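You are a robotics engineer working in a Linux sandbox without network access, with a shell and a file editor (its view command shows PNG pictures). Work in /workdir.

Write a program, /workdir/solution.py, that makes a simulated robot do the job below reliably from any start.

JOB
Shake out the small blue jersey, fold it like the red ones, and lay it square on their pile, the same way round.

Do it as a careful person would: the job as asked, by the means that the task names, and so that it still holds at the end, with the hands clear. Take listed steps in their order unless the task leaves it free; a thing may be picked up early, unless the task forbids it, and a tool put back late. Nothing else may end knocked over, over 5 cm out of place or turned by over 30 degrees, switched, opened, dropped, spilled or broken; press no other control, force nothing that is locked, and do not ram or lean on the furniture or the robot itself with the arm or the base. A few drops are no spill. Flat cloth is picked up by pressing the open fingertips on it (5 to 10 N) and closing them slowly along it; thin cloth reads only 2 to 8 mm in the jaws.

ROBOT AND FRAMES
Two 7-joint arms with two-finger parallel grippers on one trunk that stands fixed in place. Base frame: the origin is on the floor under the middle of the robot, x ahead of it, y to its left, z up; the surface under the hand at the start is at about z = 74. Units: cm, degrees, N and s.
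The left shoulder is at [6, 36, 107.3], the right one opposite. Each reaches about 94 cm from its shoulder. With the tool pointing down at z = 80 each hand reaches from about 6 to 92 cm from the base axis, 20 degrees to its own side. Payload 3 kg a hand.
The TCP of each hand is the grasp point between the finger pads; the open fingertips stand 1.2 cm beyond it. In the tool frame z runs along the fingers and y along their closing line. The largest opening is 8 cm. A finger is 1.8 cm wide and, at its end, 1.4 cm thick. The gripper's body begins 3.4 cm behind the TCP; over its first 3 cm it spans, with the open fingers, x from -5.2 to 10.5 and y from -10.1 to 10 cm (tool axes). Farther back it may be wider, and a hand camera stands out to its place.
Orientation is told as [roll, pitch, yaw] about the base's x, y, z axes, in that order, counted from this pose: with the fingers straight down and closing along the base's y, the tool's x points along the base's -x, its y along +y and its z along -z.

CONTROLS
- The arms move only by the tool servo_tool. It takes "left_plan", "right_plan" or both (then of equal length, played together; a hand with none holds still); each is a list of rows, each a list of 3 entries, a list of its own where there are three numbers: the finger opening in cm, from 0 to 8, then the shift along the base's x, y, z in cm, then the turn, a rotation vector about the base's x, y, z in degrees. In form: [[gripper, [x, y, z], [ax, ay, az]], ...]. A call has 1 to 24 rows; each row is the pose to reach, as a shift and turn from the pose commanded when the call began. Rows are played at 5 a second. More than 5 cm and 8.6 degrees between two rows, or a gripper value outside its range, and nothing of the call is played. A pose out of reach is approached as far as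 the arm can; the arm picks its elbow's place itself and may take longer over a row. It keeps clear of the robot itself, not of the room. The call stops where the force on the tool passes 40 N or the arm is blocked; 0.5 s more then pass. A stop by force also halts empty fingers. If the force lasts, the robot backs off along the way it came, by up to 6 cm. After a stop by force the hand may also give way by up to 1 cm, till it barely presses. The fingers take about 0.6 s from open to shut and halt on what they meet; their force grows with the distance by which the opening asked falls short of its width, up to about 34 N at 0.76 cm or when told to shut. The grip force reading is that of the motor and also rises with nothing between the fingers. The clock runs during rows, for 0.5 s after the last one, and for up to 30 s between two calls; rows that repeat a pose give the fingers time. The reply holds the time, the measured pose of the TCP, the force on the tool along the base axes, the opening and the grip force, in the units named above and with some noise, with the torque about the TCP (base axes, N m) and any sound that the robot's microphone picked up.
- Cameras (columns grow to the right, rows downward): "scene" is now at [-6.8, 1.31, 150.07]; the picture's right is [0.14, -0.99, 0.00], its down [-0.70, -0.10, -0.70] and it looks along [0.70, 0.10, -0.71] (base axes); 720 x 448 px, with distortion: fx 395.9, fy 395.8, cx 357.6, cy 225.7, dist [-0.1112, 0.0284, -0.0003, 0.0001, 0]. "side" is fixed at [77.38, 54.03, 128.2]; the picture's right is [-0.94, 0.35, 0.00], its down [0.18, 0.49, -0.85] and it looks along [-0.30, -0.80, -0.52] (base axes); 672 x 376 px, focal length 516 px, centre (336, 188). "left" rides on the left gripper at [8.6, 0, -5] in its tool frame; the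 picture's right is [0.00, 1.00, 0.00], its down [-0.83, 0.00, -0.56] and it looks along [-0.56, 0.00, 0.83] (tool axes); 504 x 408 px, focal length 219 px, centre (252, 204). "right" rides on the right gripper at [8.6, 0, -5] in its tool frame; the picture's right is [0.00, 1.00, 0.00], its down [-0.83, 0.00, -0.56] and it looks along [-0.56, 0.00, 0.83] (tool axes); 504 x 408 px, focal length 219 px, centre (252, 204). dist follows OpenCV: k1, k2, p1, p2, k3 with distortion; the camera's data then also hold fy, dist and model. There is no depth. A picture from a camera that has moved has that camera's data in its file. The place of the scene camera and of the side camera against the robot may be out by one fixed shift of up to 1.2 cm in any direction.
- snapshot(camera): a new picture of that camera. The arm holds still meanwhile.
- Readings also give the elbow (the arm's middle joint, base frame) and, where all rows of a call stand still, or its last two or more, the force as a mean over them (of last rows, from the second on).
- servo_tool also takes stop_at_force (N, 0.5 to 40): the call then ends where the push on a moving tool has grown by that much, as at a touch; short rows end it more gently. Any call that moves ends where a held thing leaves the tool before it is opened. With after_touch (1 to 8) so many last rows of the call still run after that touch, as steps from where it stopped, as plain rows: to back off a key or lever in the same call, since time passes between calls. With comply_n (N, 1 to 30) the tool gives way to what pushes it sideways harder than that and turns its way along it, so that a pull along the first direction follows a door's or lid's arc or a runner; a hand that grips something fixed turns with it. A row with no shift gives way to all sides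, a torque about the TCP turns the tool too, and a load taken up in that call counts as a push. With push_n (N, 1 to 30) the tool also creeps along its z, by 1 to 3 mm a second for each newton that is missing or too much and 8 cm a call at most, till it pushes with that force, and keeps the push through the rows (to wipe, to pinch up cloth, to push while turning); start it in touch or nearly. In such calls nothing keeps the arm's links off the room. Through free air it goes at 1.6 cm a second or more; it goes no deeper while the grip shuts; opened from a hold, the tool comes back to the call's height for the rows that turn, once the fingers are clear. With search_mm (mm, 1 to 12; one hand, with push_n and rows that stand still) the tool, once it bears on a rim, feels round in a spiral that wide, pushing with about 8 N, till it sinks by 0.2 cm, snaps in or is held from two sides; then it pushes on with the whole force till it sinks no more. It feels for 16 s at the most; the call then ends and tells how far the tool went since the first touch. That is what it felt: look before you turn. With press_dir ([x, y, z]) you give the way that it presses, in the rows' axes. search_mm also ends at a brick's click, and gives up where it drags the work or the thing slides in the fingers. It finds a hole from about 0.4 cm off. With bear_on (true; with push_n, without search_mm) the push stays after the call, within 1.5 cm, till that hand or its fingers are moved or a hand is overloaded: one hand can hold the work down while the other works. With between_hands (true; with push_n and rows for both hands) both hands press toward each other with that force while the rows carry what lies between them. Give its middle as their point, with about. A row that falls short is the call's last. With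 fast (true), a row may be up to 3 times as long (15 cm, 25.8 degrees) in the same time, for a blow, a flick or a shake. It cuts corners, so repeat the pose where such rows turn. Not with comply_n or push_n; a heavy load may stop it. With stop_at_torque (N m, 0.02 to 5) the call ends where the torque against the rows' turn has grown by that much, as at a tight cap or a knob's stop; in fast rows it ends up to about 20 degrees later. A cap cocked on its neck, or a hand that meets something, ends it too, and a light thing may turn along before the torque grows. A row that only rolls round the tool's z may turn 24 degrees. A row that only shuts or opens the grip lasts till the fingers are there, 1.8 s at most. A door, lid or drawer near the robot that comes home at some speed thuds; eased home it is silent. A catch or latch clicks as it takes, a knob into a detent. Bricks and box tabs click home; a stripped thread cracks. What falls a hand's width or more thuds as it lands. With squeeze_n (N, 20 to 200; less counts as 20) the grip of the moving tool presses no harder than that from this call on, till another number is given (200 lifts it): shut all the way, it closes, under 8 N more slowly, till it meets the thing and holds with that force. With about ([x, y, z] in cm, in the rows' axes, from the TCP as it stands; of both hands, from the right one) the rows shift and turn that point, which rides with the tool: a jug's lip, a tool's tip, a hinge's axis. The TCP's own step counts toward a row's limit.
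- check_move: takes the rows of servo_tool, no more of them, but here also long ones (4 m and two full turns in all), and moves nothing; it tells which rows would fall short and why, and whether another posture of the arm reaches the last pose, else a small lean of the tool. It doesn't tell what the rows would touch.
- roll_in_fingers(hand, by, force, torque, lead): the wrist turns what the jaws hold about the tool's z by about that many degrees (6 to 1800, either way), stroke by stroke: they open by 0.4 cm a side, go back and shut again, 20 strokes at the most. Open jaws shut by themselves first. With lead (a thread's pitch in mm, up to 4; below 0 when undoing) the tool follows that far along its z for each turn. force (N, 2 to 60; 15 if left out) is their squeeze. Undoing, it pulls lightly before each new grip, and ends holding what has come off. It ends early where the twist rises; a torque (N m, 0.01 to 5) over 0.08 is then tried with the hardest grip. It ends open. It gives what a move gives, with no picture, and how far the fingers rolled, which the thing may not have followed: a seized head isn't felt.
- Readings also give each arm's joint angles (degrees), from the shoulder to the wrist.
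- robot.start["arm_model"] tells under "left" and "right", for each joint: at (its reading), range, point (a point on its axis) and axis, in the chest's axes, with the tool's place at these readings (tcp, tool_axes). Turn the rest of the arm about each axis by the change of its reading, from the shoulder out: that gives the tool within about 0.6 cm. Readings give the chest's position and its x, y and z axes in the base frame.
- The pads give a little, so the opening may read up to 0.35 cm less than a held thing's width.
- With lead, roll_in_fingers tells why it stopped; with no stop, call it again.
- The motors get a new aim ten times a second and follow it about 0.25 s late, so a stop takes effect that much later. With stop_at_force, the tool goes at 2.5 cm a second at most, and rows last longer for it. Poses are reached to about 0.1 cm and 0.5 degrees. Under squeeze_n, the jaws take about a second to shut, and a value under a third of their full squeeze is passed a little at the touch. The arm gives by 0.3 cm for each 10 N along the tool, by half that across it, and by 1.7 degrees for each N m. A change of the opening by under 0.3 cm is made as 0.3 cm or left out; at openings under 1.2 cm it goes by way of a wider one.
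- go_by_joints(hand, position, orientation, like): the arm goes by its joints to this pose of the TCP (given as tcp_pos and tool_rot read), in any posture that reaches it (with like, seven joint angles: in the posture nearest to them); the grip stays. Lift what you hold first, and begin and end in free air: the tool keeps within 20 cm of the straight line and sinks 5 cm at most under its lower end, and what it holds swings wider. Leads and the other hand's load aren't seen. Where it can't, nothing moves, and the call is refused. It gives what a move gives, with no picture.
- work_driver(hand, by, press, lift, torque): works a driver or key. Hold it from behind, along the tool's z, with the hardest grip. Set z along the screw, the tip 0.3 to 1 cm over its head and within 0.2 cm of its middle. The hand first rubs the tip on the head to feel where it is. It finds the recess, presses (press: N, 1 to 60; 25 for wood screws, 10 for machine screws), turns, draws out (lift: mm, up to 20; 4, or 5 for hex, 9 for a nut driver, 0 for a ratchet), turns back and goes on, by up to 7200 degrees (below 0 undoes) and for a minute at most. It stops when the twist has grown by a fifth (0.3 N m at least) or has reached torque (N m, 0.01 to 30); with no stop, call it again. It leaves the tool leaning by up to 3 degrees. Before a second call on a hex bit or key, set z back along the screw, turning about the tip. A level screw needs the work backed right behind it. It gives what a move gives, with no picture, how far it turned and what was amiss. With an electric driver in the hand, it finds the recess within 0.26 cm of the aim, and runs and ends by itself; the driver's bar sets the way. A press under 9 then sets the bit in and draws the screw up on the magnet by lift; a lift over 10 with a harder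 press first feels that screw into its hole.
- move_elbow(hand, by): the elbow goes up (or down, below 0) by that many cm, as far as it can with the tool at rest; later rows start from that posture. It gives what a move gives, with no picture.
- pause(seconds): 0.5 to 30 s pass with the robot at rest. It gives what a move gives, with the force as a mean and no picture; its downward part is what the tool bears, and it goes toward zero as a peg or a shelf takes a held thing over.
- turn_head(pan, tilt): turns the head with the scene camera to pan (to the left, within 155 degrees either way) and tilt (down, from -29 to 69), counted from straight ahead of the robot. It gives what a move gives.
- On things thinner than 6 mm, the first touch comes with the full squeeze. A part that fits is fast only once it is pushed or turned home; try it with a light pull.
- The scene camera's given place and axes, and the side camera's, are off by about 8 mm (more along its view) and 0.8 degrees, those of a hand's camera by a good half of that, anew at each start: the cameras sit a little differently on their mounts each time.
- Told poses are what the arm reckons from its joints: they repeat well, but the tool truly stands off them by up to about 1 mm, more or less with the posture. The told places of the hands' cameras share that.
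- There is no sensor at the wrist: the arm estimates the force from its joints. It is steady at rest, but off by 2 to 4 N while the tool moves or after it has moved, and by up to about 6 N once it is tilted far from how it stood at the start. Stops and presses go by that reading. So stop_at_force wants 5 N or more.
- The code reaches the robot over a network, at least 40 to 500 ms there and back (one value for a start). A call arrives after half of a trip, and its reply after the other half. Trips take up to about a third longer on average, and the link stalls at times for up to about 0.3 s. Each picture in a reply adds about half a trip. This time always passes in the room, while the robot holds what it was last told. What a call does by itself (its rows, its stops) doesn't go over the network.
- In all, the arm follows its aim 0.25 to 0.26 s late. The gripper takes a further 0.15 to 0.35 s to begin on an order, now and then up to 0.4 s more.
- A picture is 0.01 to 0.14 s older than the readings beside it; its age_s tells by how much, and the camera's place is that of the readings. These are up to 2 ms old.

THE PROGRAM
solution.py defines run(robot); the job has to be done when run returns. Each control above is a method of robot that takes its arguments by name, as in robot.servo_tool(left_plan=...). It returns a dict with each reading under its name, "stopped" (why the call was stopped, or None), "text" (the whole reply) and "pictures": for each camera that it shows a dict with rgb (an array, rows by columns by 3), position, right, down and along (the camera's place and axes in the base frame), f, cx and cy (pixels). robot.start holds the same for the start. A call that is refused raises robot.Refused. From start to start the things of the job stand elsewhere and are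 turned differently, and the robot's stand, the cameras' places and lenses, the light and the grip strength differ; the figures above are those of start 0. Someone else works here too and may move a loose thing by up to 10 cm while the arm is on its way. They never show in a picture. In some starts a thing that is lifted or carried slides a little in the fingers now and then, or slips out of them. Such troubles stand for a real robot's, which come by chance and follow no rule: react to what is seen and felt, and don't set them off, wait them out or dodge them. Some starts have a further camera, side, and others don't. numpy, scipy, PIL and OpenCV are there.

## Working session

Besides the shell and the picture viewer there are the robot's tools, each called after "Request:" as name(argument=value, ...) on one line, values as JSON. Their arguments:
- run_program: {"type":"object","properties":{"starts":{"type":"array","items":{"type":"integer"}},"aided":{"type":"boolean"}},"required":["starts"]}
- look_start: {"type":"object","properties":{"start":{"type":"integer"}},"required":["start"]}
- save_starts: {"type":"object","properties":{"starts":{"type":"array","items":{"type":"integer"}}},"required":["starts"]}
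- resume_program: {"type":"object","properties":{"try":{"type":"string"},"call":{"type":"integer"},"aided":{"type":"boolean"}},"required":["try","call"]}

Start 0 reads:
time: 0.0
left_tcp_pos: [51.24, 17.82, 107.97]
left_tool_rot: [0.0, 0.1, 0.0]
left_contact_force: [0.0, 0.0, 0.0]
left_wrist_torque: [0.0, 0.0, 0.0]
left_gripper_width: 8.0
left_gripper_force: 0.0
left_joint angles: [16.4, -10.6, 5.3, 129.2, 1.1, 61.4, 21.0]
left_elbow: [8.01, 34.62, 139.89]
right_tcp_pos: [63.31, -26.02, 99.8]
right_tool_rot: [0.0, 0.0, 0.0]
right_contact_force: [0.0, 0.0, 0.0]
right_wrist_torque: [0.0, 0.0, 0.0]
right_gripper_width: 8.0
right_gripper_force: 0.1
right_joint angles: [6.1, 10.2, 3.9, 116.7, -0.9, 53.2, 10.4]
right_elbow: [19.6, -33.98, 136.92]
chest position: [0.0, 0.0, 107.32]
chest axes: [[1.0, -0.0002, 0.0], [0.0002, 1.0, 0.0], [0.0, 0.0, 1.0]]
head pan, tilt: [7.8, 45.3]
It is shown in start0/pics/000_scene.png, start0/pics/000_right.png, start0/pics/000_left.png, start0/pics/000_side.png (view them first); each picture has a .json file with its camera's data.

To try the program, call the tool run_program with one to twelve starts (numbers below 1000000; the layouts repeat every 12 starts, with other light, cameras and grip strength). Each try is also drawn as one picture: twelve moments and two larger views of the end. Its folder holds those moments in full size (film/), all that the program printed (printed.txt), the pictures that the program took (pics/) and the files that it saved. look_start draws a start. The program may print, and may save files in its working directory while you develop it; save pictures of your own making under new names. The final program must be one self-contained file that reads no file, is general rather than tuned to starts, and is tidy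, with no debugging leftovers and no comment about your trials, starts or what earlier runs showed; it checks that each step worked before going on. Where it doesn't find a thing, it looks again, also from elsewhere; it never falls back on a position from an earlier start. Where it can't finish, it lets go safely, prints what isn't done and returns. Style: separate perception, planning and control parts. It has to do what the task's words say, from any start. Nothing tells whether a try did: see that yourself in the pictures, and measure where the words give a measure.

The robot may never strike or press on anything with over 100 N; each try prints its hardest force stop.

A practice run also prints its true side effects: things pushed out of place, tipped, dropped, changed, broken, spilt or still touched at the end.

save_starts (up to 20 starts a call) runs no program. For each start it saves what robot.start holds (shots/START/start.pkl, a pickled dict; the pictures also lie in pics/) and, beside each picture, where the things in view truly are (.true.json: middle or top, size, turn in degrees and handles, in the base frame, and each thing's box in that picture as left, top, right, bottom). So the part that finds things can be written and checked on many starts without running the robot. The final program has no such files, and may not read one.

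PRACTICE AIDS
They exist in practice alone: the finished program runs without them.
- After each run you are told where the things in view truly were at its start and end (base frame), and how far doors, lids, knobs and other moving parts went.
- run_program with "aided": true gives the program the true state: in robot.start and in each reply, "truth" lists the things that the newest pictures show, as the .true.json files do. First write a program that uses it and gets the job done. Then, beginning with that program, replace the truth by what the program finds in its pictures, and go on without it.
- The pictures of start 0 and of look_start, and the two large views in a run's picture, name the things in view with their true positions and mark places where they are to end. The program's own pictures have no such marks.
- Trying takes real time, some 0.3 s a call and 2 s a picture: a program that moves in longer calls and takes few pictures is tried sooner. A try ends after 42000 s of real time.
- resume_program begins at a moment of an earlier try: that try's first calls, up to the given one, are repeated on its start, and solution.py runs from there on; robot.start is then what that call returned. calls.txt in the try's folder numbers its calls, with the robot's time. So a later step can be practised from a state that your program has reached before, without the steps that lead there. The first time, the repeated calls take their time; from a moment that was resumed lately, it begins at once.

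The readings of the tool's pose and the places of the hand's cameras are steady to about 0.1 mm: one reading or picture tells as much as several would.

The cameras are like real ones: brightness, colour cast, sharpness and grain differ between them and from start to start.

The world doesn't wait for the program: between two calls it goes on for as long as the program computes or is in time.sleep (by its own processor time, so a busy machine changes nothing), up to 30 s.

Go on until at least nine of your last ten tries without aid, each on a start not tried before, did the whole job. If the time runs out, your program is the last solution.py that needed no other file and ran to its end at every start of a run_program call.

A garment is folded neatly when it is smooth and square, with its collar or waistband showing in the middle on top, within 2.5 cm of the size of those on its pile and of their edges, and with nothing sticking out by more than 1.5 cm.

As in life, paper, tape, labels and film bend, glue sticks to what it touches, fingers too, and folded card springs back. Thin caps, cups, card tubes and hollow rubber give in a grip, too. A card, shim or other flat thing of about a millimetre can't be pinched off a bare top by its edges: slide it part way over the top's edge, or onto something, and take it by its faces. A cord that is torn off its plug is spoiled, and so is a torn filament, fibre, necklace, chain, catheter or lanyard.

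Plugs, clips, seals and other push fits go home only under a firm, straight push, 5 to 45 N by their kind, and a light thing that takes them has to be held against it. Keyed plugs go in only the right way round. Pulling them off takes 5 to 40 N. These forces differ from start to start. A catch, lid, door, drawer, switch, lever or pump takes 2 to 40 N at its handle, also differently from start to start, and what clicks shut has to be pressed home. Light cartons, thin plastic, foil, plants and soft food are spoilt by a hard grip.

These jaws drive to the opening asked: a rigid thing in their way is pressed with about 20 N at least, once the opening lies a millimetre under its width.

```bash
cd /workdir; ls -laR . | head -50; cat start0/pics/*.json; nproc; free -g; python3 -c "import sys, numpy, scipy, cv2; print(sys.version, numpy.__version__, scipy.__version__, cv2.__version__)"
```

```text
.:
total 16
drwxr-xr-x  4 agent agent 4096 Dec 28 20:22 .
drwxr-xr-x 22 root  root  4096 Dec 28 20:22 ..
drwxr-xr-x  2 agent agent 4096 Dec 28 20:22 pics
drwxr-xr-x  3 agent agent 4096 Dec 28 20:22 start0

./pics:
total 8
drwxr-xr-x 2 agent agent 4096 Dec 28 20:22 .
drwxr-xr-x 4 agent agent 4096 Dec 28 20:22 ..

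./start0:
total 12
drwxr-xr-x 3 agent agent 4096 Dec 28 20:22 .
drwxr-xr-x 4 agent agent 4096 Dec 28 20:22 ..
drwxr-xr-x 2 agent agent 4096 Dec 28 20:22 pics

./start0/pics:
total 1376
drwxr-xr-x 2 agent agent   4096 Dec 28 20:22 .
drwxr-xr-x 3 agent agent   4096 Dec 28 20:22 ..
-rw-r--r-- 1 agent agent    193 Jan  1  1970 000_left.json
-rw-r--r-- 1 agent agent 259801 Jan  1  1970 000_left.png
-rw-r--r-- 1 agent agent    196 Jan  1  1970 000_right.json
-rw-r--r-- 1 agent agent 285222 Jan  1  1970 000_right.png
-rw-r--r-- 1 agent agent    272 Jan  1  1970 000_scene.json
-rw-r--r-- 1 agent agent 441141 Jan  1  1970 000_scene.png
-rw-r--r-- 1 agent agent    194 Jan  1  1970 000_side.json
-rw-r--r-- 1 agent agent 390442 Jan  1  1970 000_side.png
{"position": [42.64, 17.72, 112.95], "right": [0.0009, 1.0, -0.0005], "down": [0.8292, -0.0005, 0.559], "along": [0.559, -0.0009, -0.8292], "f": 218.9, "cx": 252.0, "cy": 204.0, "age_s": 0.052}{"position": [54.71, -26.03, 104.79], "right": [0.0006, 1.0, -0.0007], "down": [0.8286, -0.0002, 0.5598], "along": [0.5598, -0.0009, -0.8286], "f": 218.9, "cx": 252.0, "cy": 204.0, "age_s": 0.021}{"position": [-6.8, 1.31, 150.07], "right": [0.1354, -0.9908, 0.0], "down": [-0.704, -0.0962, -0.7037], "along": [0.6972, 0.0953, -0.7105], "f": 395.9, "cx": 357.6, "cy": 225.7, "fy": 395.8, "dist": [-0.1112, 0.0284, -0.0003, 0.0001, 0], "model": "radial", "age_s": 0.034}{"position": [77.38, 54.03, 128.2], "right": [-0.9374, 0.3482, 0.0], "down": [0.1807, 0.4866, -0.8548], "along": [-0.2976, -0.8013, -0.519], "f": 516.5, "cx": 336.0, "cy": 188.0, "age_s": 0.076}2
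               total        used        free      shared  buff/cache   available
Mem:               3           0           3           0           0           3
Swap:              0           0           0
3.13.15 (main, Aug  5 2026, 12:25:43) [GCC 15.3.0] 2.3.5 1.16.1 4.12.0
```

View /workdir/start0/pics/000_scene.png

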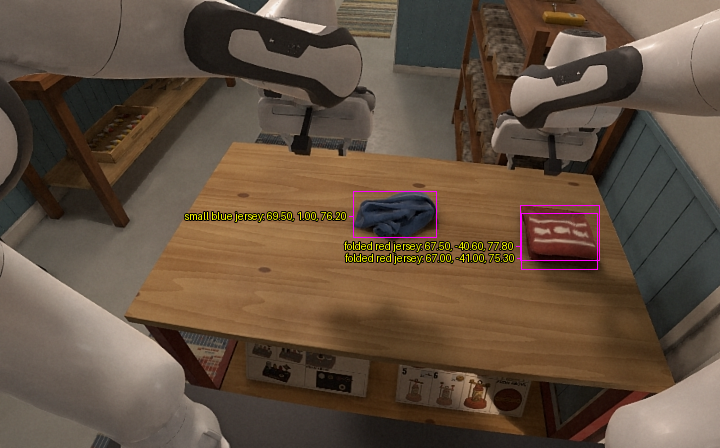

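View /workdir/start0/pics/000_side.png

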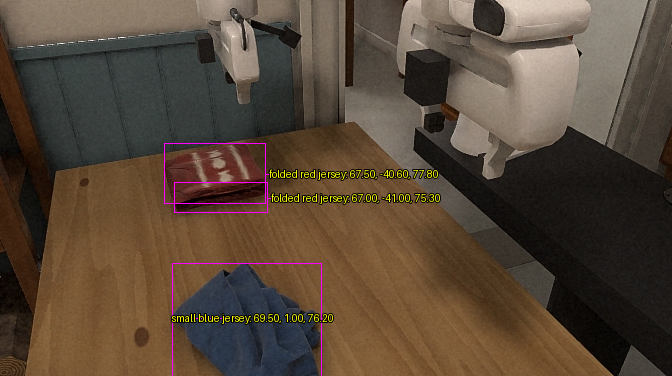

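View /workdir/start0/pics/000_left.png

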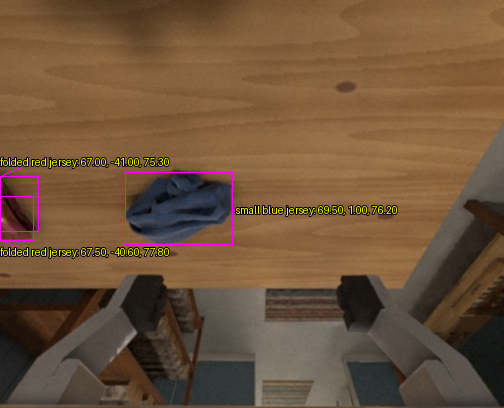

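View /workdir/start0/pics/000_right.png

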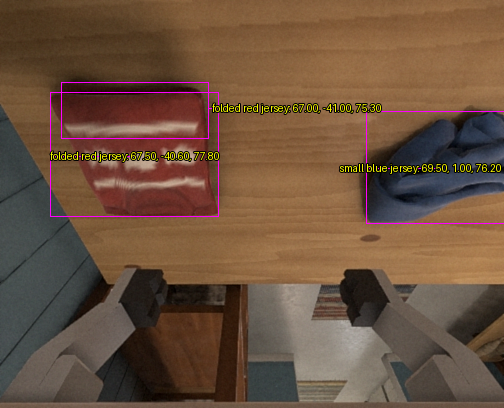

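Request:
save_starts(starts=[0,1,2,3,4,5,6,7,8,9,10,11])

```text
shots/0: start.pkl, pics/000_scene.true.json, pics/000_right.true.json, pics/000_left.true.json, pics/000_side.true.json
shots/1: start.pkl, pics/000_scene.true.json, pics/000_right.true.json, pics/000_left.true.json, pics/000_side.true.json
shots/2: start.pkl, pics/000_scene.true.json, pics/000_right.true.json, pics/000_left.true.json, pics/000_side.true.json
shots/3: start.pkl, pics/000_scene.true.json, pics/000_right.true.json, pics/000_left.true.json, pics/000_side.true.json
shots/4: start.pkl, pics/000_scene.true.json, pics/000_right.true.json, pics/000_left.true.json, pics/000_side.true.json
shots/5: start.pkl, pics/000_scene.true.json, pics/000_right.true.json, pics/000_left.true.json, pics/000_side.true.json
shots/6: start.pkl, pics/000_scene.true.json, pics/000_right.true.json, pics/000_left.true.json, pics/000_side.true.json
shots/7: start.pkl, pics/000_scene.true.json, pics/000_right.true.json, pics/000_left.true.json, pics/000_side.true.json
shots/8: start.pkl, pics/000_scene.true.json, pics/000_right.true.json, pics/000_left.true.json, pics/000_side.true.json
shots/9: start.pkl, pics/000_scene.true.json, pics/000_right.true.json, pics/000_left.true.json, pics/000_side.true.json
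shots/10: start.pkl, pics/000_scene.true.json, pics/000_right.true.json, pics/000_left.true.json, pics/000_side.true.json
shots/11: start.pkl, pics/000_scene.true.json, pics/000_right.true.json, pics/000_left.true.json, pics/000_side.true.json
```

```bash
cd /workdir; ls -R shots | head -40; cat shots/0/pics/*.true.json
```

```text
shots:
0
1
10
11
2
3
4
5
6
7
8
9

shots/0:
pics
start.pkl

shots/0/pics:
000_left.json
000_left.png
000_left.true.json
000_right.json
000_right.png
000_right.true.json
000_scene.json
000_scene.png
000_scene.true.json
000_side.json
000_side.png
000_side.true.json

shots/1:
pics
start.pkl

shots/1/pics:
000_left.json
000_left.png
000_left.true.json
{"time_s": 0.0, "things": [{"name": "small blue jersey", "centre": [69.5, 1.0, 76.2], "corners": [[79.5, -5.3, 74.4], [71.0, 12.8, 74.2], [61.1, 5.5, 74.6], [70.1, -8.2, 76.6]], "top_z": 80.3, "own_corners": [[63.6, -0.8, 74.2], [62.0, 4.6, 74.2], [71.2, 4.2, 75.4], [76.9, 1.1, 75.7]], "lies_open": 0.2, "neck": [68.2, 13.1, 74.2], "box": [125, 172, 232, 244]}, {"name": "folded red jersey", "centre": [67.5, -40.6, 77.8], "size": [18.4, 18.3, 2.6], "yaw": -89.0, "tilt": 0, "foot_top_z": [76.6, 79.1], "box": [0, 196, 33, 240]}, {"name": "folded red jersey", "centre": [67.0, -41.0, 75.3], "size": [18.4, 18.3, 2.6], "yaw": -91.0, "tilt": 0, "foot_top_z": [73.9, 76.7], "box": [0, 176, 38, 231]}]}{"time_s": 0.0, "things": [{"name": "small blue jersey", "centre": [69.5, 1.0, 76.2], "corners": [[79.5, -5.3, 74.4], [71.0, 12.8, 74.2], [61.1, 5.5, 74.6], [70.1, -8.2, 76.6]], "top_z": 80.3, "own_corners": [[63.6, -0.8, 74.2], [62.0, 4.6, 74.2], [71.2, 4.2, 75.4], [76.9, 1.1, 75.7]], "lies_open": 0.2, "neck": [68.2, 13.1, 74.2], "box": [366, 111, 504, 223]}, {"name": "folded red jersey", "centre": [67.5, -40.6,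 77.8], "size": [18.4, 18.3, 2.6], "yaw": -89.0, "tilt": 0, "foot_top_z": [76.6, 79.1], "box": [50, 92, 218, 216]}, {"name": "folded red jersey", "centre": [67.0, -41.0, 75.3], "size": [18.4, 18.3, 2.6], "yaw": -91.0, "tilt": 0, "foot_top_z": [73.9, 76.7], "box": [61, 82, 208, 138]}]}{"time_s": 0.0, "things": [{"name": "small blue jersey", "centre": [69.5, 1.0, 76.2], "corners": [[79.5, -5.3, 74.4], [71.0, 12.8, 74.2], [61.1, 5.5, 74.6], [70.1, -8.2, 76.6]], "top_z": 80.3, "own_corners": [[63.6, -0.8, 74.2], [62.0, 4.6, 74.2], [71.2, 4.2, 75.4], [76.9, 1.1, 75.7]], "lies_open": 0.2, "neck": [68.2, 13.1, 74.2], "box": [353, 191, 436, 237]}, {"name": "folded red jersey", "centre": [67.5, -40.6, 77.8], "size": [18.4, 18.3, 2.6], "yaw": -89.0, "tilt": 0, "foot_top_z": [76.6, 79.1], "box": [520, 205, 599, 260]}, {"name": "folded red jersey", "centre": [67.0, -41.0, 75.3], "size": [18.4, 18.3, 2.6], "yaw": -91.0, "tilt": 0, "foot_top_z": [73.9, 76.7], "box": [521, 213, 597, 269]}]}{"time_s": 0.0, "things": [{"name": "small blue jersey", "centre": [69.5, 1.0, 76.2], "corners": [[79.5, -5.3, 74.4], [71.0, 12.8, 74.2], [61.1, 5.5, 74.6], [70.1, -8.2, 76.6]], "top_z": 80.3, "own_corners": [[63.6, -0.8, 74.2], [62.0, 4.6, 74.2], [71.2, 4.2, 75.4], [76.9, 1.1, 75.7]], "lies_open": 0.2, "neck": [68.2, 13.1, 74.2], "box": [172, 263, 321, 376]}, {"name": "folded red jersey", "centre": [67.5, -40.6, 77.8], "size": [18.4, 18.3, 2.6], "yaw": -89.0, "tilt": 0, "foot_top_z": [76.6, 79.1], "box": [164, 143, 265, 203]}, {"name": "folded red jersey", "centre": [67.0, -41.0, 75.3], "size": [18.4, 18.3, 2.6], "yaw": -91.0, "tilt": 0, "foot_top_z": [73.9, 76.7], "box": [174, 182, 267, 212]}]}
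```

```bash
cd /workdir; mkdir -p dev view; cat > dev/sheet.py <<'E'
import sys, cv2, numpy as np
def sheet(files, out, cols=3, w=None, labels=None):
    ims=[cv2.imread(f) if isinstance(f,str) else f for f in files]
    if w is None: w=ims[0].shape[1]
    h=max(int(i.shape[0]*w/i.shape[1]) for i in ims)
    rows=(len(ims)+cols-1)//cols
    S=np.zeros((rows*h,cols*w,3),np.uint8)
    for k,i in enumerate(ims):
        i=cv2.resize(i,(w,int(i.shape[0]*w/i.shape[1])),interpolation=cv2.INTER_AREA if w<i.shape[1] else cv2.INTER_CUBIC)
        t=labels[k] if labels else (files[k][-28:] if isinstance(files[k],str) else str(k))
        cv2.putText(i,t,(3,14),0,0.45,(0,255,255),1)
        S[k//cols*h:k//cols*h+i.shape[0],k%cols*w:k%cols*w+w]=i
    cv2.imwrite(out,S)
if __name__=='__main__':
    sheet(sys.argv[4:],sys.argv[1],int(sys.argv[2]),int(sys.argv[3]))
E
python3 dev/sheet.py view/a.png 3 640 $(for i in 0 1 2 3 4 5 6 7 8 9 10 11; do echo shots/$i/pics/000_scene.png; done)
python3 - <<'E'
import pickle,json
for i in range(12):
    s=pickle.load(open(f'shots/{i}/start.pkl','rb'))
    t=json.load(open(f'shots/{i}/pics/000_scene.true.json'))
    print(i,s['left_tcp_pos'],s['right_tcp_pos'],list(s['pictures']))
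    for th in t['things']:
        print('   ',{k:v for k,v in th.items() if k not in('box','corners')})
print(s.keys()); print(s['text']); print(s['arm_model'])
E
```

```text
0 [51.24, 17.82, 107.97] [63.31, -26.02, 99.8] ['scene', 'right', 'left', 'side']
    {'name': 'small blue jersey', 'centre': [69.5, 1.0, 76.2], 'top_z': 80.3, 'own_corners': [[63.6, -0.8, 74.2], [62.0, 4.6, 74.2], [71.2, 4.2, 75.4], [76.9, 1.1, 75.7]], 'lies_open': 0.2, 'neck': [68.2, 13.1, 74.2]}
    {'name': 'folded red jersey', 'centre': [67.5, -40.6, 77.8], 'size': [18.4, 18.3, 2.6], 'yaw': -89.0, 'tilt': 0, 'foot_top_z': [76.6, 79.1]}
    {'name': 'folded red jersey', 'centre': [67.0, -41.0, 75.3], 'size': [18.4, 18.3, 2.6], 'yaw': -91.0, 'tilt': 0, 'foot_top_z': [73.9, 76.7]}
1 [64.18, 24.76, 102.69] [55.84, -17.97, 101.65] ['scene', 'right', 'left', 'side']
    {'name': 'small blue jersey', 'centre': [63.2, 9.1, 76.2], 'top_z': 80.3, 'own_corners': [[57.1, 10.0, 74.2], [58.0, 15.6, 74.2], [66.1, 11.2, 75.4], [69.9, 5.9, 75.7]], 'lies_open': 0.2, 'neck': [67.2, 20.6, 74.2]}
    {'name': 'folded red jersey', 'centre': [62.5, -35.6, 77.8], 'size': [18.4, 18.3, 2.6], 'yaw': -89.0, 'tilt': 0, 'foot_top_z': [76.6, 79.1]}
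    {'name': 'folded red jersey', 'centre': [62.0, -36.0, 75.3], 'size': [18.4, 18.3, 2.6], 'yaw': -91.0, 'tilt': 0, 'foot_top_z': [73.9, 76.7]}
2 [62.05, 10.44, 109.49] [55.63, -39.02, 106.09] ['scene', 'right', 'left', 'side']
    {'name': 'small blue jersey', 'centre': [64.5, -6.6, 76.2], 'top_z': 80.3, 'own_corners': [[58.3, -6.2, 74.2], [58.6, -0.7, 74.2], [67.2, -4.2, 75.4], [71.5, -9.1, 75.7]], 'lies_open': 0.2, 'neck': [67.4, 5.2, 74.2]}
    {'name': 'folded red jersey', 'centre': [67.5, -50.6, 77.8], 'size': [18.4, 18.3, 2.6], 'yaw': -89.0, 'tilt': 0, 'foot_top_z': [76.6, 79.1]}
    {'name': 'folded red jersey', 'centre': [67.0, -51.0, 75.3], 'size': [18.4, 18.3, 2.6], 'yaw': -91.0, 'tilt': 0, 'foot_top_z': [73.9, 76.7]}
3 [51.58, 25.79, 104.03] [59.23, -30.92, 107.06] ['scene', 'right', 'left', 'side']
    {'name': 'small blue jersey', 'centre': [68.1, -4.0, 76.2], 'top_z': 80.3, 'own_corners': [[62.0, -4.6, 74.2], [61.6, 1.0, 74.2], [70.5, -1.3, 75.4], [75.4, -5.5, 75.7]], 'lies_open': 0.2, 'neck': [69.4, 8.1, 74.2]}
    {'name': 'hall light switch', 'centre': [55.0, -59.6, 110.9], 'handles': [[55.0, -59.2, 111.0]], 'moves': 'turns', 'axis': [1.0, 0.0, 0.0], 'pivot': [55.0, -61.4, 110.0], 'now': 50.0, 'shut_open': [0.0, 50.0]}
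    {'name': 'folded red jersey', 'centre': [67.5, -40.6, 77.8], 'size': [18.4, 18.3, 2.6], 'yaw': -89.0, 'tilt': 0, 'foot_top_z': [76.6, 79.1]}
    {'name': 'folded red jersey', 'centre': [67.0, -41.0, 75.3], 'size': [18.4, 18.3, 2.6], 'yaw': -91.0, 'tilt': 0, 'foot_top_z': [73.9, 76.7]}
4 [59.93, 18.2, 109.35] [49.83, -21.57, 100.88] ['scene', 'right', 'left', 'side']
    {'name': 'small blue jersey', 'centre': [72.6, -5.1, 76.2], 'top_z': 80.3, 'own_corners': [[66.5, -6.1, 74.2], [65.6, -0.6, 74.2], [74.7, -2.1, 75.4], [80.0, -5.9, 75.7]], 'lies_open': 0.2, 'neck': [72.9, 7.1, 74.2]}
    {'name': 'folded red jersey', 'centre': [72.5, -40.6, 77.8], 'size': [18.4, 18.3, 2.6], 'yaw': -89.0, 'tilt': 0, 'foot_top_z': [76.6, 79.1]}
    {'name': 'folded red jersey', 'centre': [72.0, -41.0, 75.3], 'size': [18.4, 18.3, 2.6], 'yaw': -91.0, 'tilt': 0, 'foot_top_z': [73.9, 76.7]}
5 [64.02, 12.19, 103.04] [45.02, -28.65, 109.11] ['scene', 'right', 'left', 'side']
    {'name': 'small blue jersey', 'centre': [76.5, -13.6, 76.2], 'top_z': 80.3, 'own_corners': [[70.3, -13.0, 74.2], [70.9, -7.4, 74.2], [79.3, -11.3, 75.4], [83.3, -16.4, 75.7]], 'lies_open': 0.2, 'neck': [79.9, -2.0, 74.2]}
6 [53.8, 29.89, 107.46] [55.23, -21.89, 102.27] ['scene', 'right', 'left', 'side']
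    {'name': 'small blue jersey', 'centre': [71.1, 1.9, 76.2], 'top_z': 80.3, 'own_corners': [[65.3, 3.9, 74.2], [67.2, 9.2, 74.2], [74.4, 3.5, 75.4], [77.1, -2.5, 75.7]], 'lies_open': 0.2, 'neck': [77.2, 12.4, 74.2]}
    {'name': 'folded red jersey', 'centre': [67.5, -35.6, 77.8], 'size': [18.4, 18.3, 2.6], 'yaw': -89.0, 'tilt': 0, 'foot_top_z': [76.6, 79.1]}
    {'name': 'folded red jersey', 'centre': [67.0, -36.0, 75.3], 'size': [18.4, 18.3, 2.6], 'yaw': -91.0, 'tilt': 0, 'foot_top_z': [73.9, 76.7]}
    {'name': 'hall light switch', 'centre': [55.0, -54.6, 110.9], 'handles': [[55.0, -54.2, 111.0]], 'moves': 'turns', 'axis': [1.0, 0.0, 0.0], 'pivot': [55.0, -56.4, 110.0], 'now': 50.0, 'shut_open': [0.0, 50.0]}
7 [57.42, 20.79, 106.41] [58.66, -28.07, 107.58] ['scene', 'right', 'left', 'side']
    {'name': 'small blue jersey', 'centre': [69.5, 3.6, 76.2], 'top_z': 80.3, 'own_corners': [[63.7, 5.8, 74.2], [65.7, 11.1, 74.2], [72.8, 5.1, 75.4], [75.4, -0.9, 75.7]], 'lies_open': 0.2, 'neck': [75.9, 14.0, 74.2]}
    {'name': 'hall light switch', 'centre': [55.0, -59.6, 110.9], 'handles': [[55.0, -59.2, 111.0]], 'moves': 'turns', 'axis': [1.0, 0.0, 0.0], 'pivot': [55.0, -61.4, 110.0], 'now': 50.0, 'shut_open': [0.0, 50.0]}
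    {'name': 'folded red jersey', 'centre': [67.5, -40.6, 77.8], 'size': [18.4, 18.3, 2.6], 'yaw': -89.0, 'tilt': 0, 'foot_top_z': [76.6, 79.1]}
    {'name': 'folded red jersey', 'centre': [67.0, -41.0, 75.3], 'size': [18.4, 18.3, 2.6], 'yaw': -91.0, 'tilt': 0, 'foot_top_z': [73.9, 76.7]}
8 [61.03, 20.63, 104.72] [42.6, -29.26, 108.09] ['scene', 'right', 'left', 'side']
    {'name': 'small blue jersey', 'centre': [70.9, -9.1, 76.2], 'top_z': 80.3, 'own_corners': [[64.7, -9.5, 74.2], [64.4, -3.9, 74.2], [73.3, -6.4, 75.4], [78.1, -10.8, 75.7]], 'lies_open': 0.2, 'neck': [72.4, 2.9, 74.2]}
    {'name': 'folded red jersey', 'centre': [67.5, -50.6, 77.8], 'size': [18.4, 18.3, 2.6], 'yaw': -89.0, 'tilt': 0, 'foot_top_z': [76.6, 79.1]}
9 [61.41, 30.96, 101.09] [50.07, -12.73, 109.7] ['scene', 'right', 'left', 'side']
    {'name': 'small blue jersey', 'centre': [66.6, 2.5, 76.2], 'top_z': 80.3, 'own_corners': [[60.9, 4.8, 74.2], [63.0, 9.9, 74.2], [70.0, 3.9, 75.4], [72.5, -2.2, 75.7]], 'lies_open': 0.2, 'neck': [73.2, 12.7, 74.2]}
    {'name': 'folded red jersey', 'centre': [62.5, -35.6, 77.8], 'size': [18.4, 18.3, 2.6], 'yaw': -89.0, 'tilt': 0, 'foot_top_z': [76.6, 79.1]}
    {'name': 'folded red jersey', 'centre': [62.0, -36.0, 75.3], 'size': [18.4, 18.3, 2.6], 'yaw': -91.0, 'tilt': 0, 'foot_top_z': [73.9, 76.7]}
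10 [50.05, 17.41, 107.11] [64.23, -21.35, 109.04] ['scene', 'right', 'left', 'side']
    {'name': 'small blue jersey', 'centre': [65.7, 4.0, 76.2], 'top_z': 80.3, 'own_corners': [[59.7, 5.2, 74.2], [60.9, 10.7, 74.2], [68.8, 5.9, 75.4], [72.3, 0.4, 75.7]], 'lies_open': 0.19, 'neck': [70.5, 15.2, 74.2]}
    {'name': 'folded red jersey', 'centre': [67.5, -40.6, 77.8], 'size': [18.4, 18.3, 2.6], 'yaw': -89.0, 'tilt': 0, 'foot_top_z': [76.6, 79.1]}
    {'name': 'folded red jersey', 'centre': [67.0, -41.0, 75.3], 'size': [18.4, 18.3, 2.6], 'yaw': -91.0, 'tilt': 0, 'foot_top_z': [73.9, 76.7]}
11 [59.89, 16.54, 103.88] [46.42, -22.75, 107.53] ['scene', 'right', 'left', 'side']
    {'name': 'small blue jersey', 'centre': [76.1, -5.9, 76.2], 'top_z': 80.3, 'own_corners': [[69.9, -5.4, 74.2], [70.5, 0.2, 74.2], [78.9, -3.6, 75.4], [83.0, -8.7, 75.7]], 'lies_open': 0.19, 'neck': [79.5, 5.7, 74.2]}
dict_keys(['stopped', 'text', 'time', 'left_tcp_pos', 'left_tool_rot', 'left_contact_force', 'left_wrist_torque', 'left_gripper_width', 'left_gripper_force', 'left_joint angles', 'left_elbow', 'right_tcp_pos', 'right_tool_rot', 'right_contact_force', 'right_wrist_torque', 'right_gripper_width', 'right_gripper_force', 'right_joint angles', 'right_elbow', 'chest position', 'chest axes', 'head pan, tilt', 'pictures', 'arm_model'])
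time: 0.0
left_tcp_pos: [59.89, 16.54, 103.88]
left_tool_rot: [0.0, 0.0, 0.0]
left_contact_force: [0.0, 0.0, 0.0]
left_wrist_torque: [0.0, 0.0, 0.0]
left_gripper_width: 8.0
left_gripper_force: 0.0
left_joint angles: [12.3, 6.1, 7.7, 115.8, -0.9, 58.2, 20.5]
left_elbow: [16.99, 32.49, 137.91]
right_tcp_pos: [46.42, -22.75, 107.53]
right_tool_rot: [0.0, 0.0, 0.0]
right_contact_force: [0.0, 0.0, 0.0]
right_wrist_torque: [0.0, 0.0, 0.0]
right_gripper_width: 8.0
right_gripper_force: 0.0
right_joint angles: [10.3, -21.5, 7.3, 140.4, 3.0, 61.0, 15.7]
right_elbow: [1.9, -35.71, 139.69]
chest position: [0.0, 0.0, 107.3]
chest axes: [[1.0, -0.0002, 0.0], [0.0002, 1.0, 0.0], [0.0, 0.0, 1.0]]
head pan, tilt: [-8.8, 43.9]
{'left': {'at': [12.33, 6.09, 7.72, 115.82, -0.94, 58.15, 20.51], 'range': [[-164.0, 164.0], [-99.0, 99.0], [-164.0, 164.0], [6.0, 174.0], [-164.0, 164.0], [-33.0, 179.0], [-209.0, 119.0]], 'point': [[6.0, 36.0, 0.0], [6.0, 36.0, 0.0], [9.28, 35.28, 31.42], [16.98, 32.47, 30.55], [51.65, 19.64, 17.29], [51.65, 19.64, 17.29], [59.89, 16.56, 6.59]], 'axis': [[0.0, 0.0, -1.0], [0.2135, 0.977, 0.0], [-0.1036, 0.0226, -0.9944], [0.3421, 0.9396, -0.0143], [-0.7955, 0.2976, 0.5278], [0.3502, 0.9367, -0.0003], [0.0003, 0.0002, 1.0]], 'slides': [False, False, False, False, False, False, False], 'tcp': [59.89, 16.55, -3.41], 'tool_axes': [[-1.0, -0.0001, 0.0003], [-0.0001, 1.0, -0.0002], [-0.0003, -0.0002, -1.0]]}, 'right': {'at': [10.31, -21.5, 7.34, 140.45, 3.02, 60.96, 15.65], 'range': [[-164.0, 164.0], [-99.0, 99.0], [-164.0, 164.0], [6.0, 174.0], [-164.0, 164.0], [-33.0, 179.0], [-209.0, 119.0]], 'point': [[6.0, -36.0, 0.0], [6.0, -36.0, 0.0], [-5.4, -38.07, 29.4], [1.91, -35.67, 32.4], [37.96, -25.12, 20.94], [37.96, -25.12, 20.94], [46.43, -22.75, 10.24]], 'axis': [[0.0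, 0.0, 1.0], [-0.1789, 0.9839, 0.0], [-0.3606, -0.0656, 0.9304], [-0.2944, 0.9545, -0.0468], [0.8416, 0.2357, -0.4859], [-0.2701, 0.9628, -0.0007], [-0.0002, -0.0008, -1.0]], 'slides': [False, False, False, False, False, False, False], 'tcp': [46.43, -22.76, 0.24], 'tool_axes': [[-1.0, -0.0003, 0.0002], [-0.0003, 1.0, -0.0008], [-0.0002, -0.0008, -1.0]]}}
```

View /workdir/view/a.png

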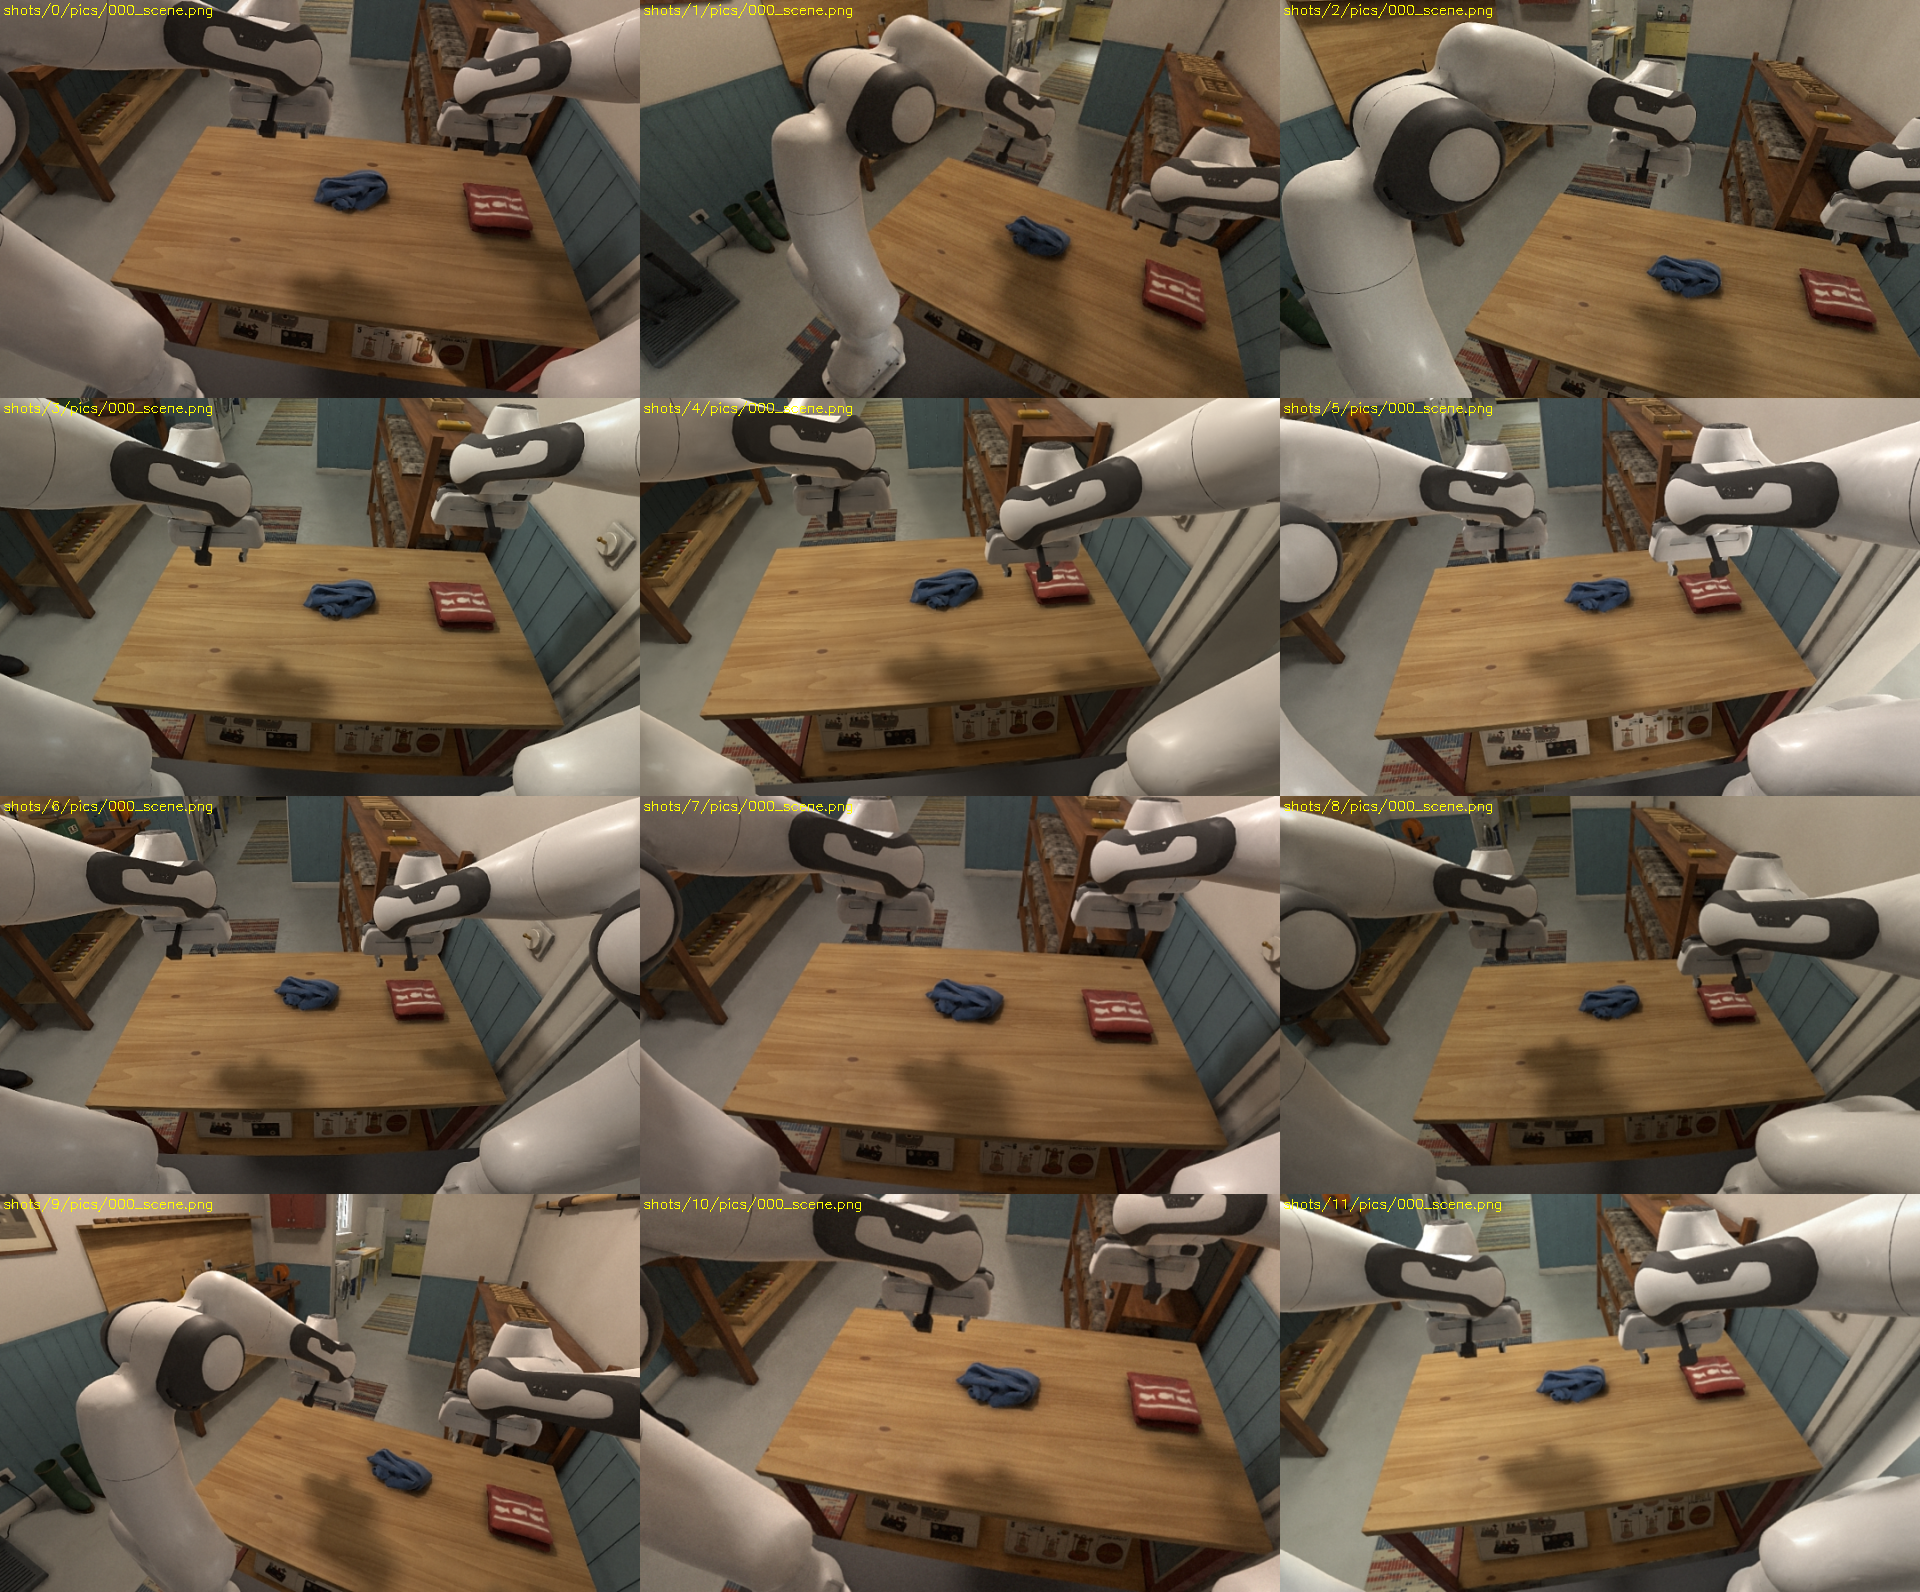

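```bash
cd /workdir; cat > dev/lib.py <<'E'
import numpy as np, cv2, time, pickle
from scipy.spatial.transform import Rotation as Rot
R0 = np.diag([-1.0, 1.0, -1.0])
def rot(yaw=0, pitch=0, roll=0):
    return Rot.from_euler('xyz', [roll, pitch, yaw], degrees=True)
class Bot:
    def __init__(s, robot):
        s.r = robot; s.last = robot.start
        s.pos = {}; s.rot = {}; s.grip = {}
        for h in ('left','right'):
            s.sync(h); s.grip[h] = 8.0 if s.last[h+'_gripper_width']>7.5 else (0.0 if s.last[h+'_gripper_force']>5 else s.last[h+'_gripper_width'])
        s.t0=time.time()
    def sync(s,h):
        s.pos[h]=np.array(s.last[h+'_tcp_pos'],float); s.rot[h]=Rot.from_euler('xyz',s.last[h+'_tool_rot'],degrees=True)
    def show(s,tag=''):
        l=s.last
        print(f"[{tag}] t={l['time']:.1f} real={time.time()-s.t0:.0f} stop={l['stopped']}", *[f"\n    {h} {l[h+'_tcp_pos']} {l[h+'_tool_rot']} F={l[h+'_contact_force']} w={l[h+'_gripper_width']} gf={l[h+'_gripper_force']}" for h in ('left','right')])
        for th in l.get('truth',[]) or []:
            if 'blue' in th['name']: print('    ',{k:v for k,v in th.items() if k not in ('name','box','corners')}); break
    def play(s, paths, **kw):
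        """paths: hand -> list of (grip,pos,rot) absolute"""
        n=max(len(p) for p in paths.values())
        for a in range(0,n,24):
            args={}
            ends={}
            for h,p in paths.items():
                p=list(p)+[p[-1]]*(n-len(p)); p=p[a:a+24]
                args[h+'_plan']=[[float(g),[float(v) for v in np.asarray(q)-s.pos[h]],[float(v) for v in (r*s.rot[h].inv()).as_rotvec(degrees=True)]] for g,q,r in p]
                ends[h]=p[-1]
            s.last=s.r.servo_tool(**args,**kw)
            for h,(g,q,r) in ends.items():
                s.grip[h]=g; s.pos[h]=np.array(q,float); s.rot[h]=r
                if s.last['stopped'] or 'push_n' in kw or np.linalg.norm(s.pos[h]-s.last[h+'_tcp_pos'])>1: s.sync(h)
            if s.last['stopped']: break
        return s.last
    def move(s, step=4.5, turn=8.0, hold=0, kw={}, **goals):
        """goals: hand=(pos, rot or None, grip or None) or list of such"""
        goals={h:(g if isinstance(g,list) else [g]) for h,g in goals.items()}
        paths={h:[] for h in goals}; cur={h:(s.grip[h],s.pos[h],s.rot[h]) for h in goals}
        for k in range(max(len(g) for g in goals.values())):
            tg={}; n=1
            for h,g in goals.items():
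                q,r,w=(tuple(g[min(k,len(g)-1)])+(None,None))[:3]
                tg[h]=(cur[h][0] if w is None else w, cur[h][1] if q is None else np.array(q,float), cur[h][2] if r is None else r)
                n=max(n,int(np.ceil(np.linalg.norm(tg[h][1]-cur[h][1])/step)),int(np.ceil(np.degrees((tg[h][2]*cur[h][2].inv()).magnitude())/turn)))
            for h in goals:
                rv=(tg[h][2]*cur[h][2].inv()).as_rotvec()
                for i in range(1,n+1):
                    f=i/n
                    paths[h].append((tg[h][0],cur[h][1]+f*(tg[h][1]-cur[h][1]),Rot.from_rotvec(rv*f)*cur[h][2]))
                cur[h]=tg[h]
        for h in goals: paths[h]+= [paths[h][-1]]*hold
        return s.play(paths,**kw)
    def snap(s,cam):
        s.last=s.r.snapshot(camera=cam); return s.last['pictures'][cam]
E
cat > dev/mk.sh <<'E'
#!/bin/bash
# usage: mk.sh exp.py  -> solution.py = lib + exp
cd /workdir; cat dev/lib.py "$@" > solution.py; python3 -m py_compile solution.py
E
chmod +x dev/mk.sh
cat > dev/e1.py <<'E'
def run(robot):
    b=Bot(robot); b.show('start')
    b.move(right=([74,-41,98],rot(0,20)), left=([60,30,105],rot())); b.show('a'); print(b.last['text']); print(b.last['pictures'].keys())
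    b.snap('right'); b.show('snap')
    b.move(right=([70,-41,88],rot(0,34))); b.show('b'); b.snap('right')
    b.move(right=([76,-41,86],rot(0,50))); b.show('b'); b.snap('right')
    b.move(right=([60,-41,84],rot(0,0))); b.show('b'); b.snap('right')
    b.move(right=[([60,-35,95],rot(0,0)),([67,-29,83],rot(-90,0))]); b.show('b'); b.snap('right')
    b.move(right=[([67,-29,95],rot(-90,0)),([67,1,88],rot(0,34))]); b.show('b'); b.snap('right')
    b.move(right=([50,-20,80],rot(0,0))); b.show('b')
    b.move(right=([50,-20,73],rot(0,0)),step=0.5,kw=dict(stop_at_force=6)); b.show('touch'); print(b.last['text'])
    b.move(right=([50,-20,90],rot(0,0))); b.show('b')
E
dev/mk.sh dev/e1.py
```

```text
(no output)
```

Request:
run_program(starts=[0], aided=true)

```text
start 0: the program crashed; ended at 2 s after 2 calls; force stops 0; side effects: none; picture: runs/002_start0/film.png
truly, at the start (base frame, cm): small blue jersey middle [69.5, 1.0, 76.2], its own corners (two of the hem, then the upper outer ends) [[63.6, -0.8, 74.2], [62.0, 4.6, 74.2], [71.2, 4.2, 75.4], [76.9, 1.1, 75.7]], the middle of its top edge [68.2, 13.1, 74.2], 20% lying open; folded red jersey middle [67.5, -40.6, 77.8], turned -89.0 degrees; folded red jersey middle [67.0, -41.0, 75.3], turned -91.0 degrees
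truly, at the end (base frame, cm): small blue jersey middle [69.5, 1.0, 76.2], its own corners (two of the hem, then the upper outer ends) [[63.6, -0.8, 74.2], [62.0, 4.6, 74.2], [71.2, 4.2, 75.4], [76.9, 1.1, 75.7]], the middle of its top edge [68.2, 13.1, 74.2], 20% lying open; folded red jersey middle [67.5, -40.6, 77.8], turned -89.0 degrees; folded red jersey middle [67.0, -41.0, 75.3], turned -91.0 degrees
[start] t=0.0 real=0 stop=None 
    left [51.24, 17.82, 107.97] [0.0, 0.1, 0.0] F=[0.0, 0.0, 0.0] w=8.0 gf=0.0 
    right [63.31, -26.02, 99.8] [0.0, 0.0, 0.0] F=[0.0, 0.0, 0.0] w=8.0 gf=0.1
     {'centre': [69.5, 1.0, 76.2], 'top_z': 80.3, 'own_corners': [[63.6, -0.8, 74.2], [62.0, 4.6, 74.2], [71.2, 4.2, 75.4], [76.9, 1.1, 75.7]], 'lies_open': 0.2, 'neck': [68.2, 13.1, 74.2]}
[a] t=1.8 real=3 stop=None 
    left [60.0, 30.02, 105.0] [0.0, 0.2, 0.0] F=[0.7, -1.4, 0.2] w=8.0 gf=0.0 
    right [73.98, -41.08, 97.91] [0.1, 20.3, 0.0] F=[2.0, 0.1, -2.2] w=8.0 gf=0.0
     {'centre': [69.5, 1.0, 76.2], 'top_z': 80.3, 'own_corners': [[63.6, -0.8, 74.2], [62.0, 4.6, 74.2], [71.2, 4.2, 75.4], [76.9, 1.1, 75.7]], 'lies_open': 0.2, 'neck': [68.2, 13.1, 74.2]}
time: 1.8
left_tcp_pos: [60.0, 30.02, 105.0]
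left_tool_rot: [0.0, 0.2, 0.0]
left_contact_force: [0.7, -1.4, 0.2]
left_wrist_torque: [0.03, 0.0, -0.03]
left_gripper_width: 8.0
left_gripper_force: 0.0
left_joint angles: [9.1, 0.5, -2.8, 121.1, 0.1, 58.5, 6.3]
left_elbow: [14.51, 35.0, 138.81]
right_tcp_pos: [73.98, -41.08, 97.91]
right_tool_rot: [0.1, 20.3, 0.0]
right_contact_force: [2.0, 0.1, -2.2]
right_wrist_torque: [-0.06, 0.22, 0.04]
right_gripper_width: 8.0
right_gripper_force: 0.0
right_joint angles: [-3.2, 44.2, -1.0, 63.4, -0.6, 92.5, -4.0]
right_elbow: [33.9, -37.69, 124.2]
left joints allow a turn about the tool's z of: [210.0, -110.0]
right joints allow a turn about the tool's z of: [130.0, -220.0]
chest position: [0.03, -0.01, 107.32]
chest axes: [[1.0, 0.0, -0.0002], [0.0, 1.0, 0.0001], [0.0002, -0.0001, 1.0]]
head pan, tilt: [7.8, 45.3]
dict_keys([])
Traceback (most recent call last):
  File "solution.py", line 59, in run
    b.snap('right'); b.show('snap')
                     ~~~~~~^^^^^^^^
  File "solution.py", line 17, in show
    print(f"[{tag}] t={l['time']:.1f} real={time.time()-s.t0:.0f} stop={l['stopped']}", *[f"\n    {h} {l[h+'_tcp_pos']} {l[h+'_tool_rot']} F={l[h+'_contact_force']} w={l[h+'_gripper_width']} gf={l[h+'_gripper_force']}" for h in ('left','right')])
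                       ~^^^^^^^^
KeyError: 'time'
```

```bash
cd /workdir; sed -i "s/s.last=s.r.snapshot(camera=cam); return s.last\['pictures'\]\[cam\]/s.shot=s.r.snapshot(camera=cam); s.last={**s.last,**{k:v for k,v in s.shot.items() if k in ('truth',)}}; return s.shot['pictures'][cam]/" dev/lib.py; sed -i "s/b.snap('right'); b.show('snap')/b.snap('right'); b.show('snap'); print(b.shot.keys(), b.shot['text'])/" dev/e1.py; dev/mk.sh dev/e1.py
```

```text
(no output)
```

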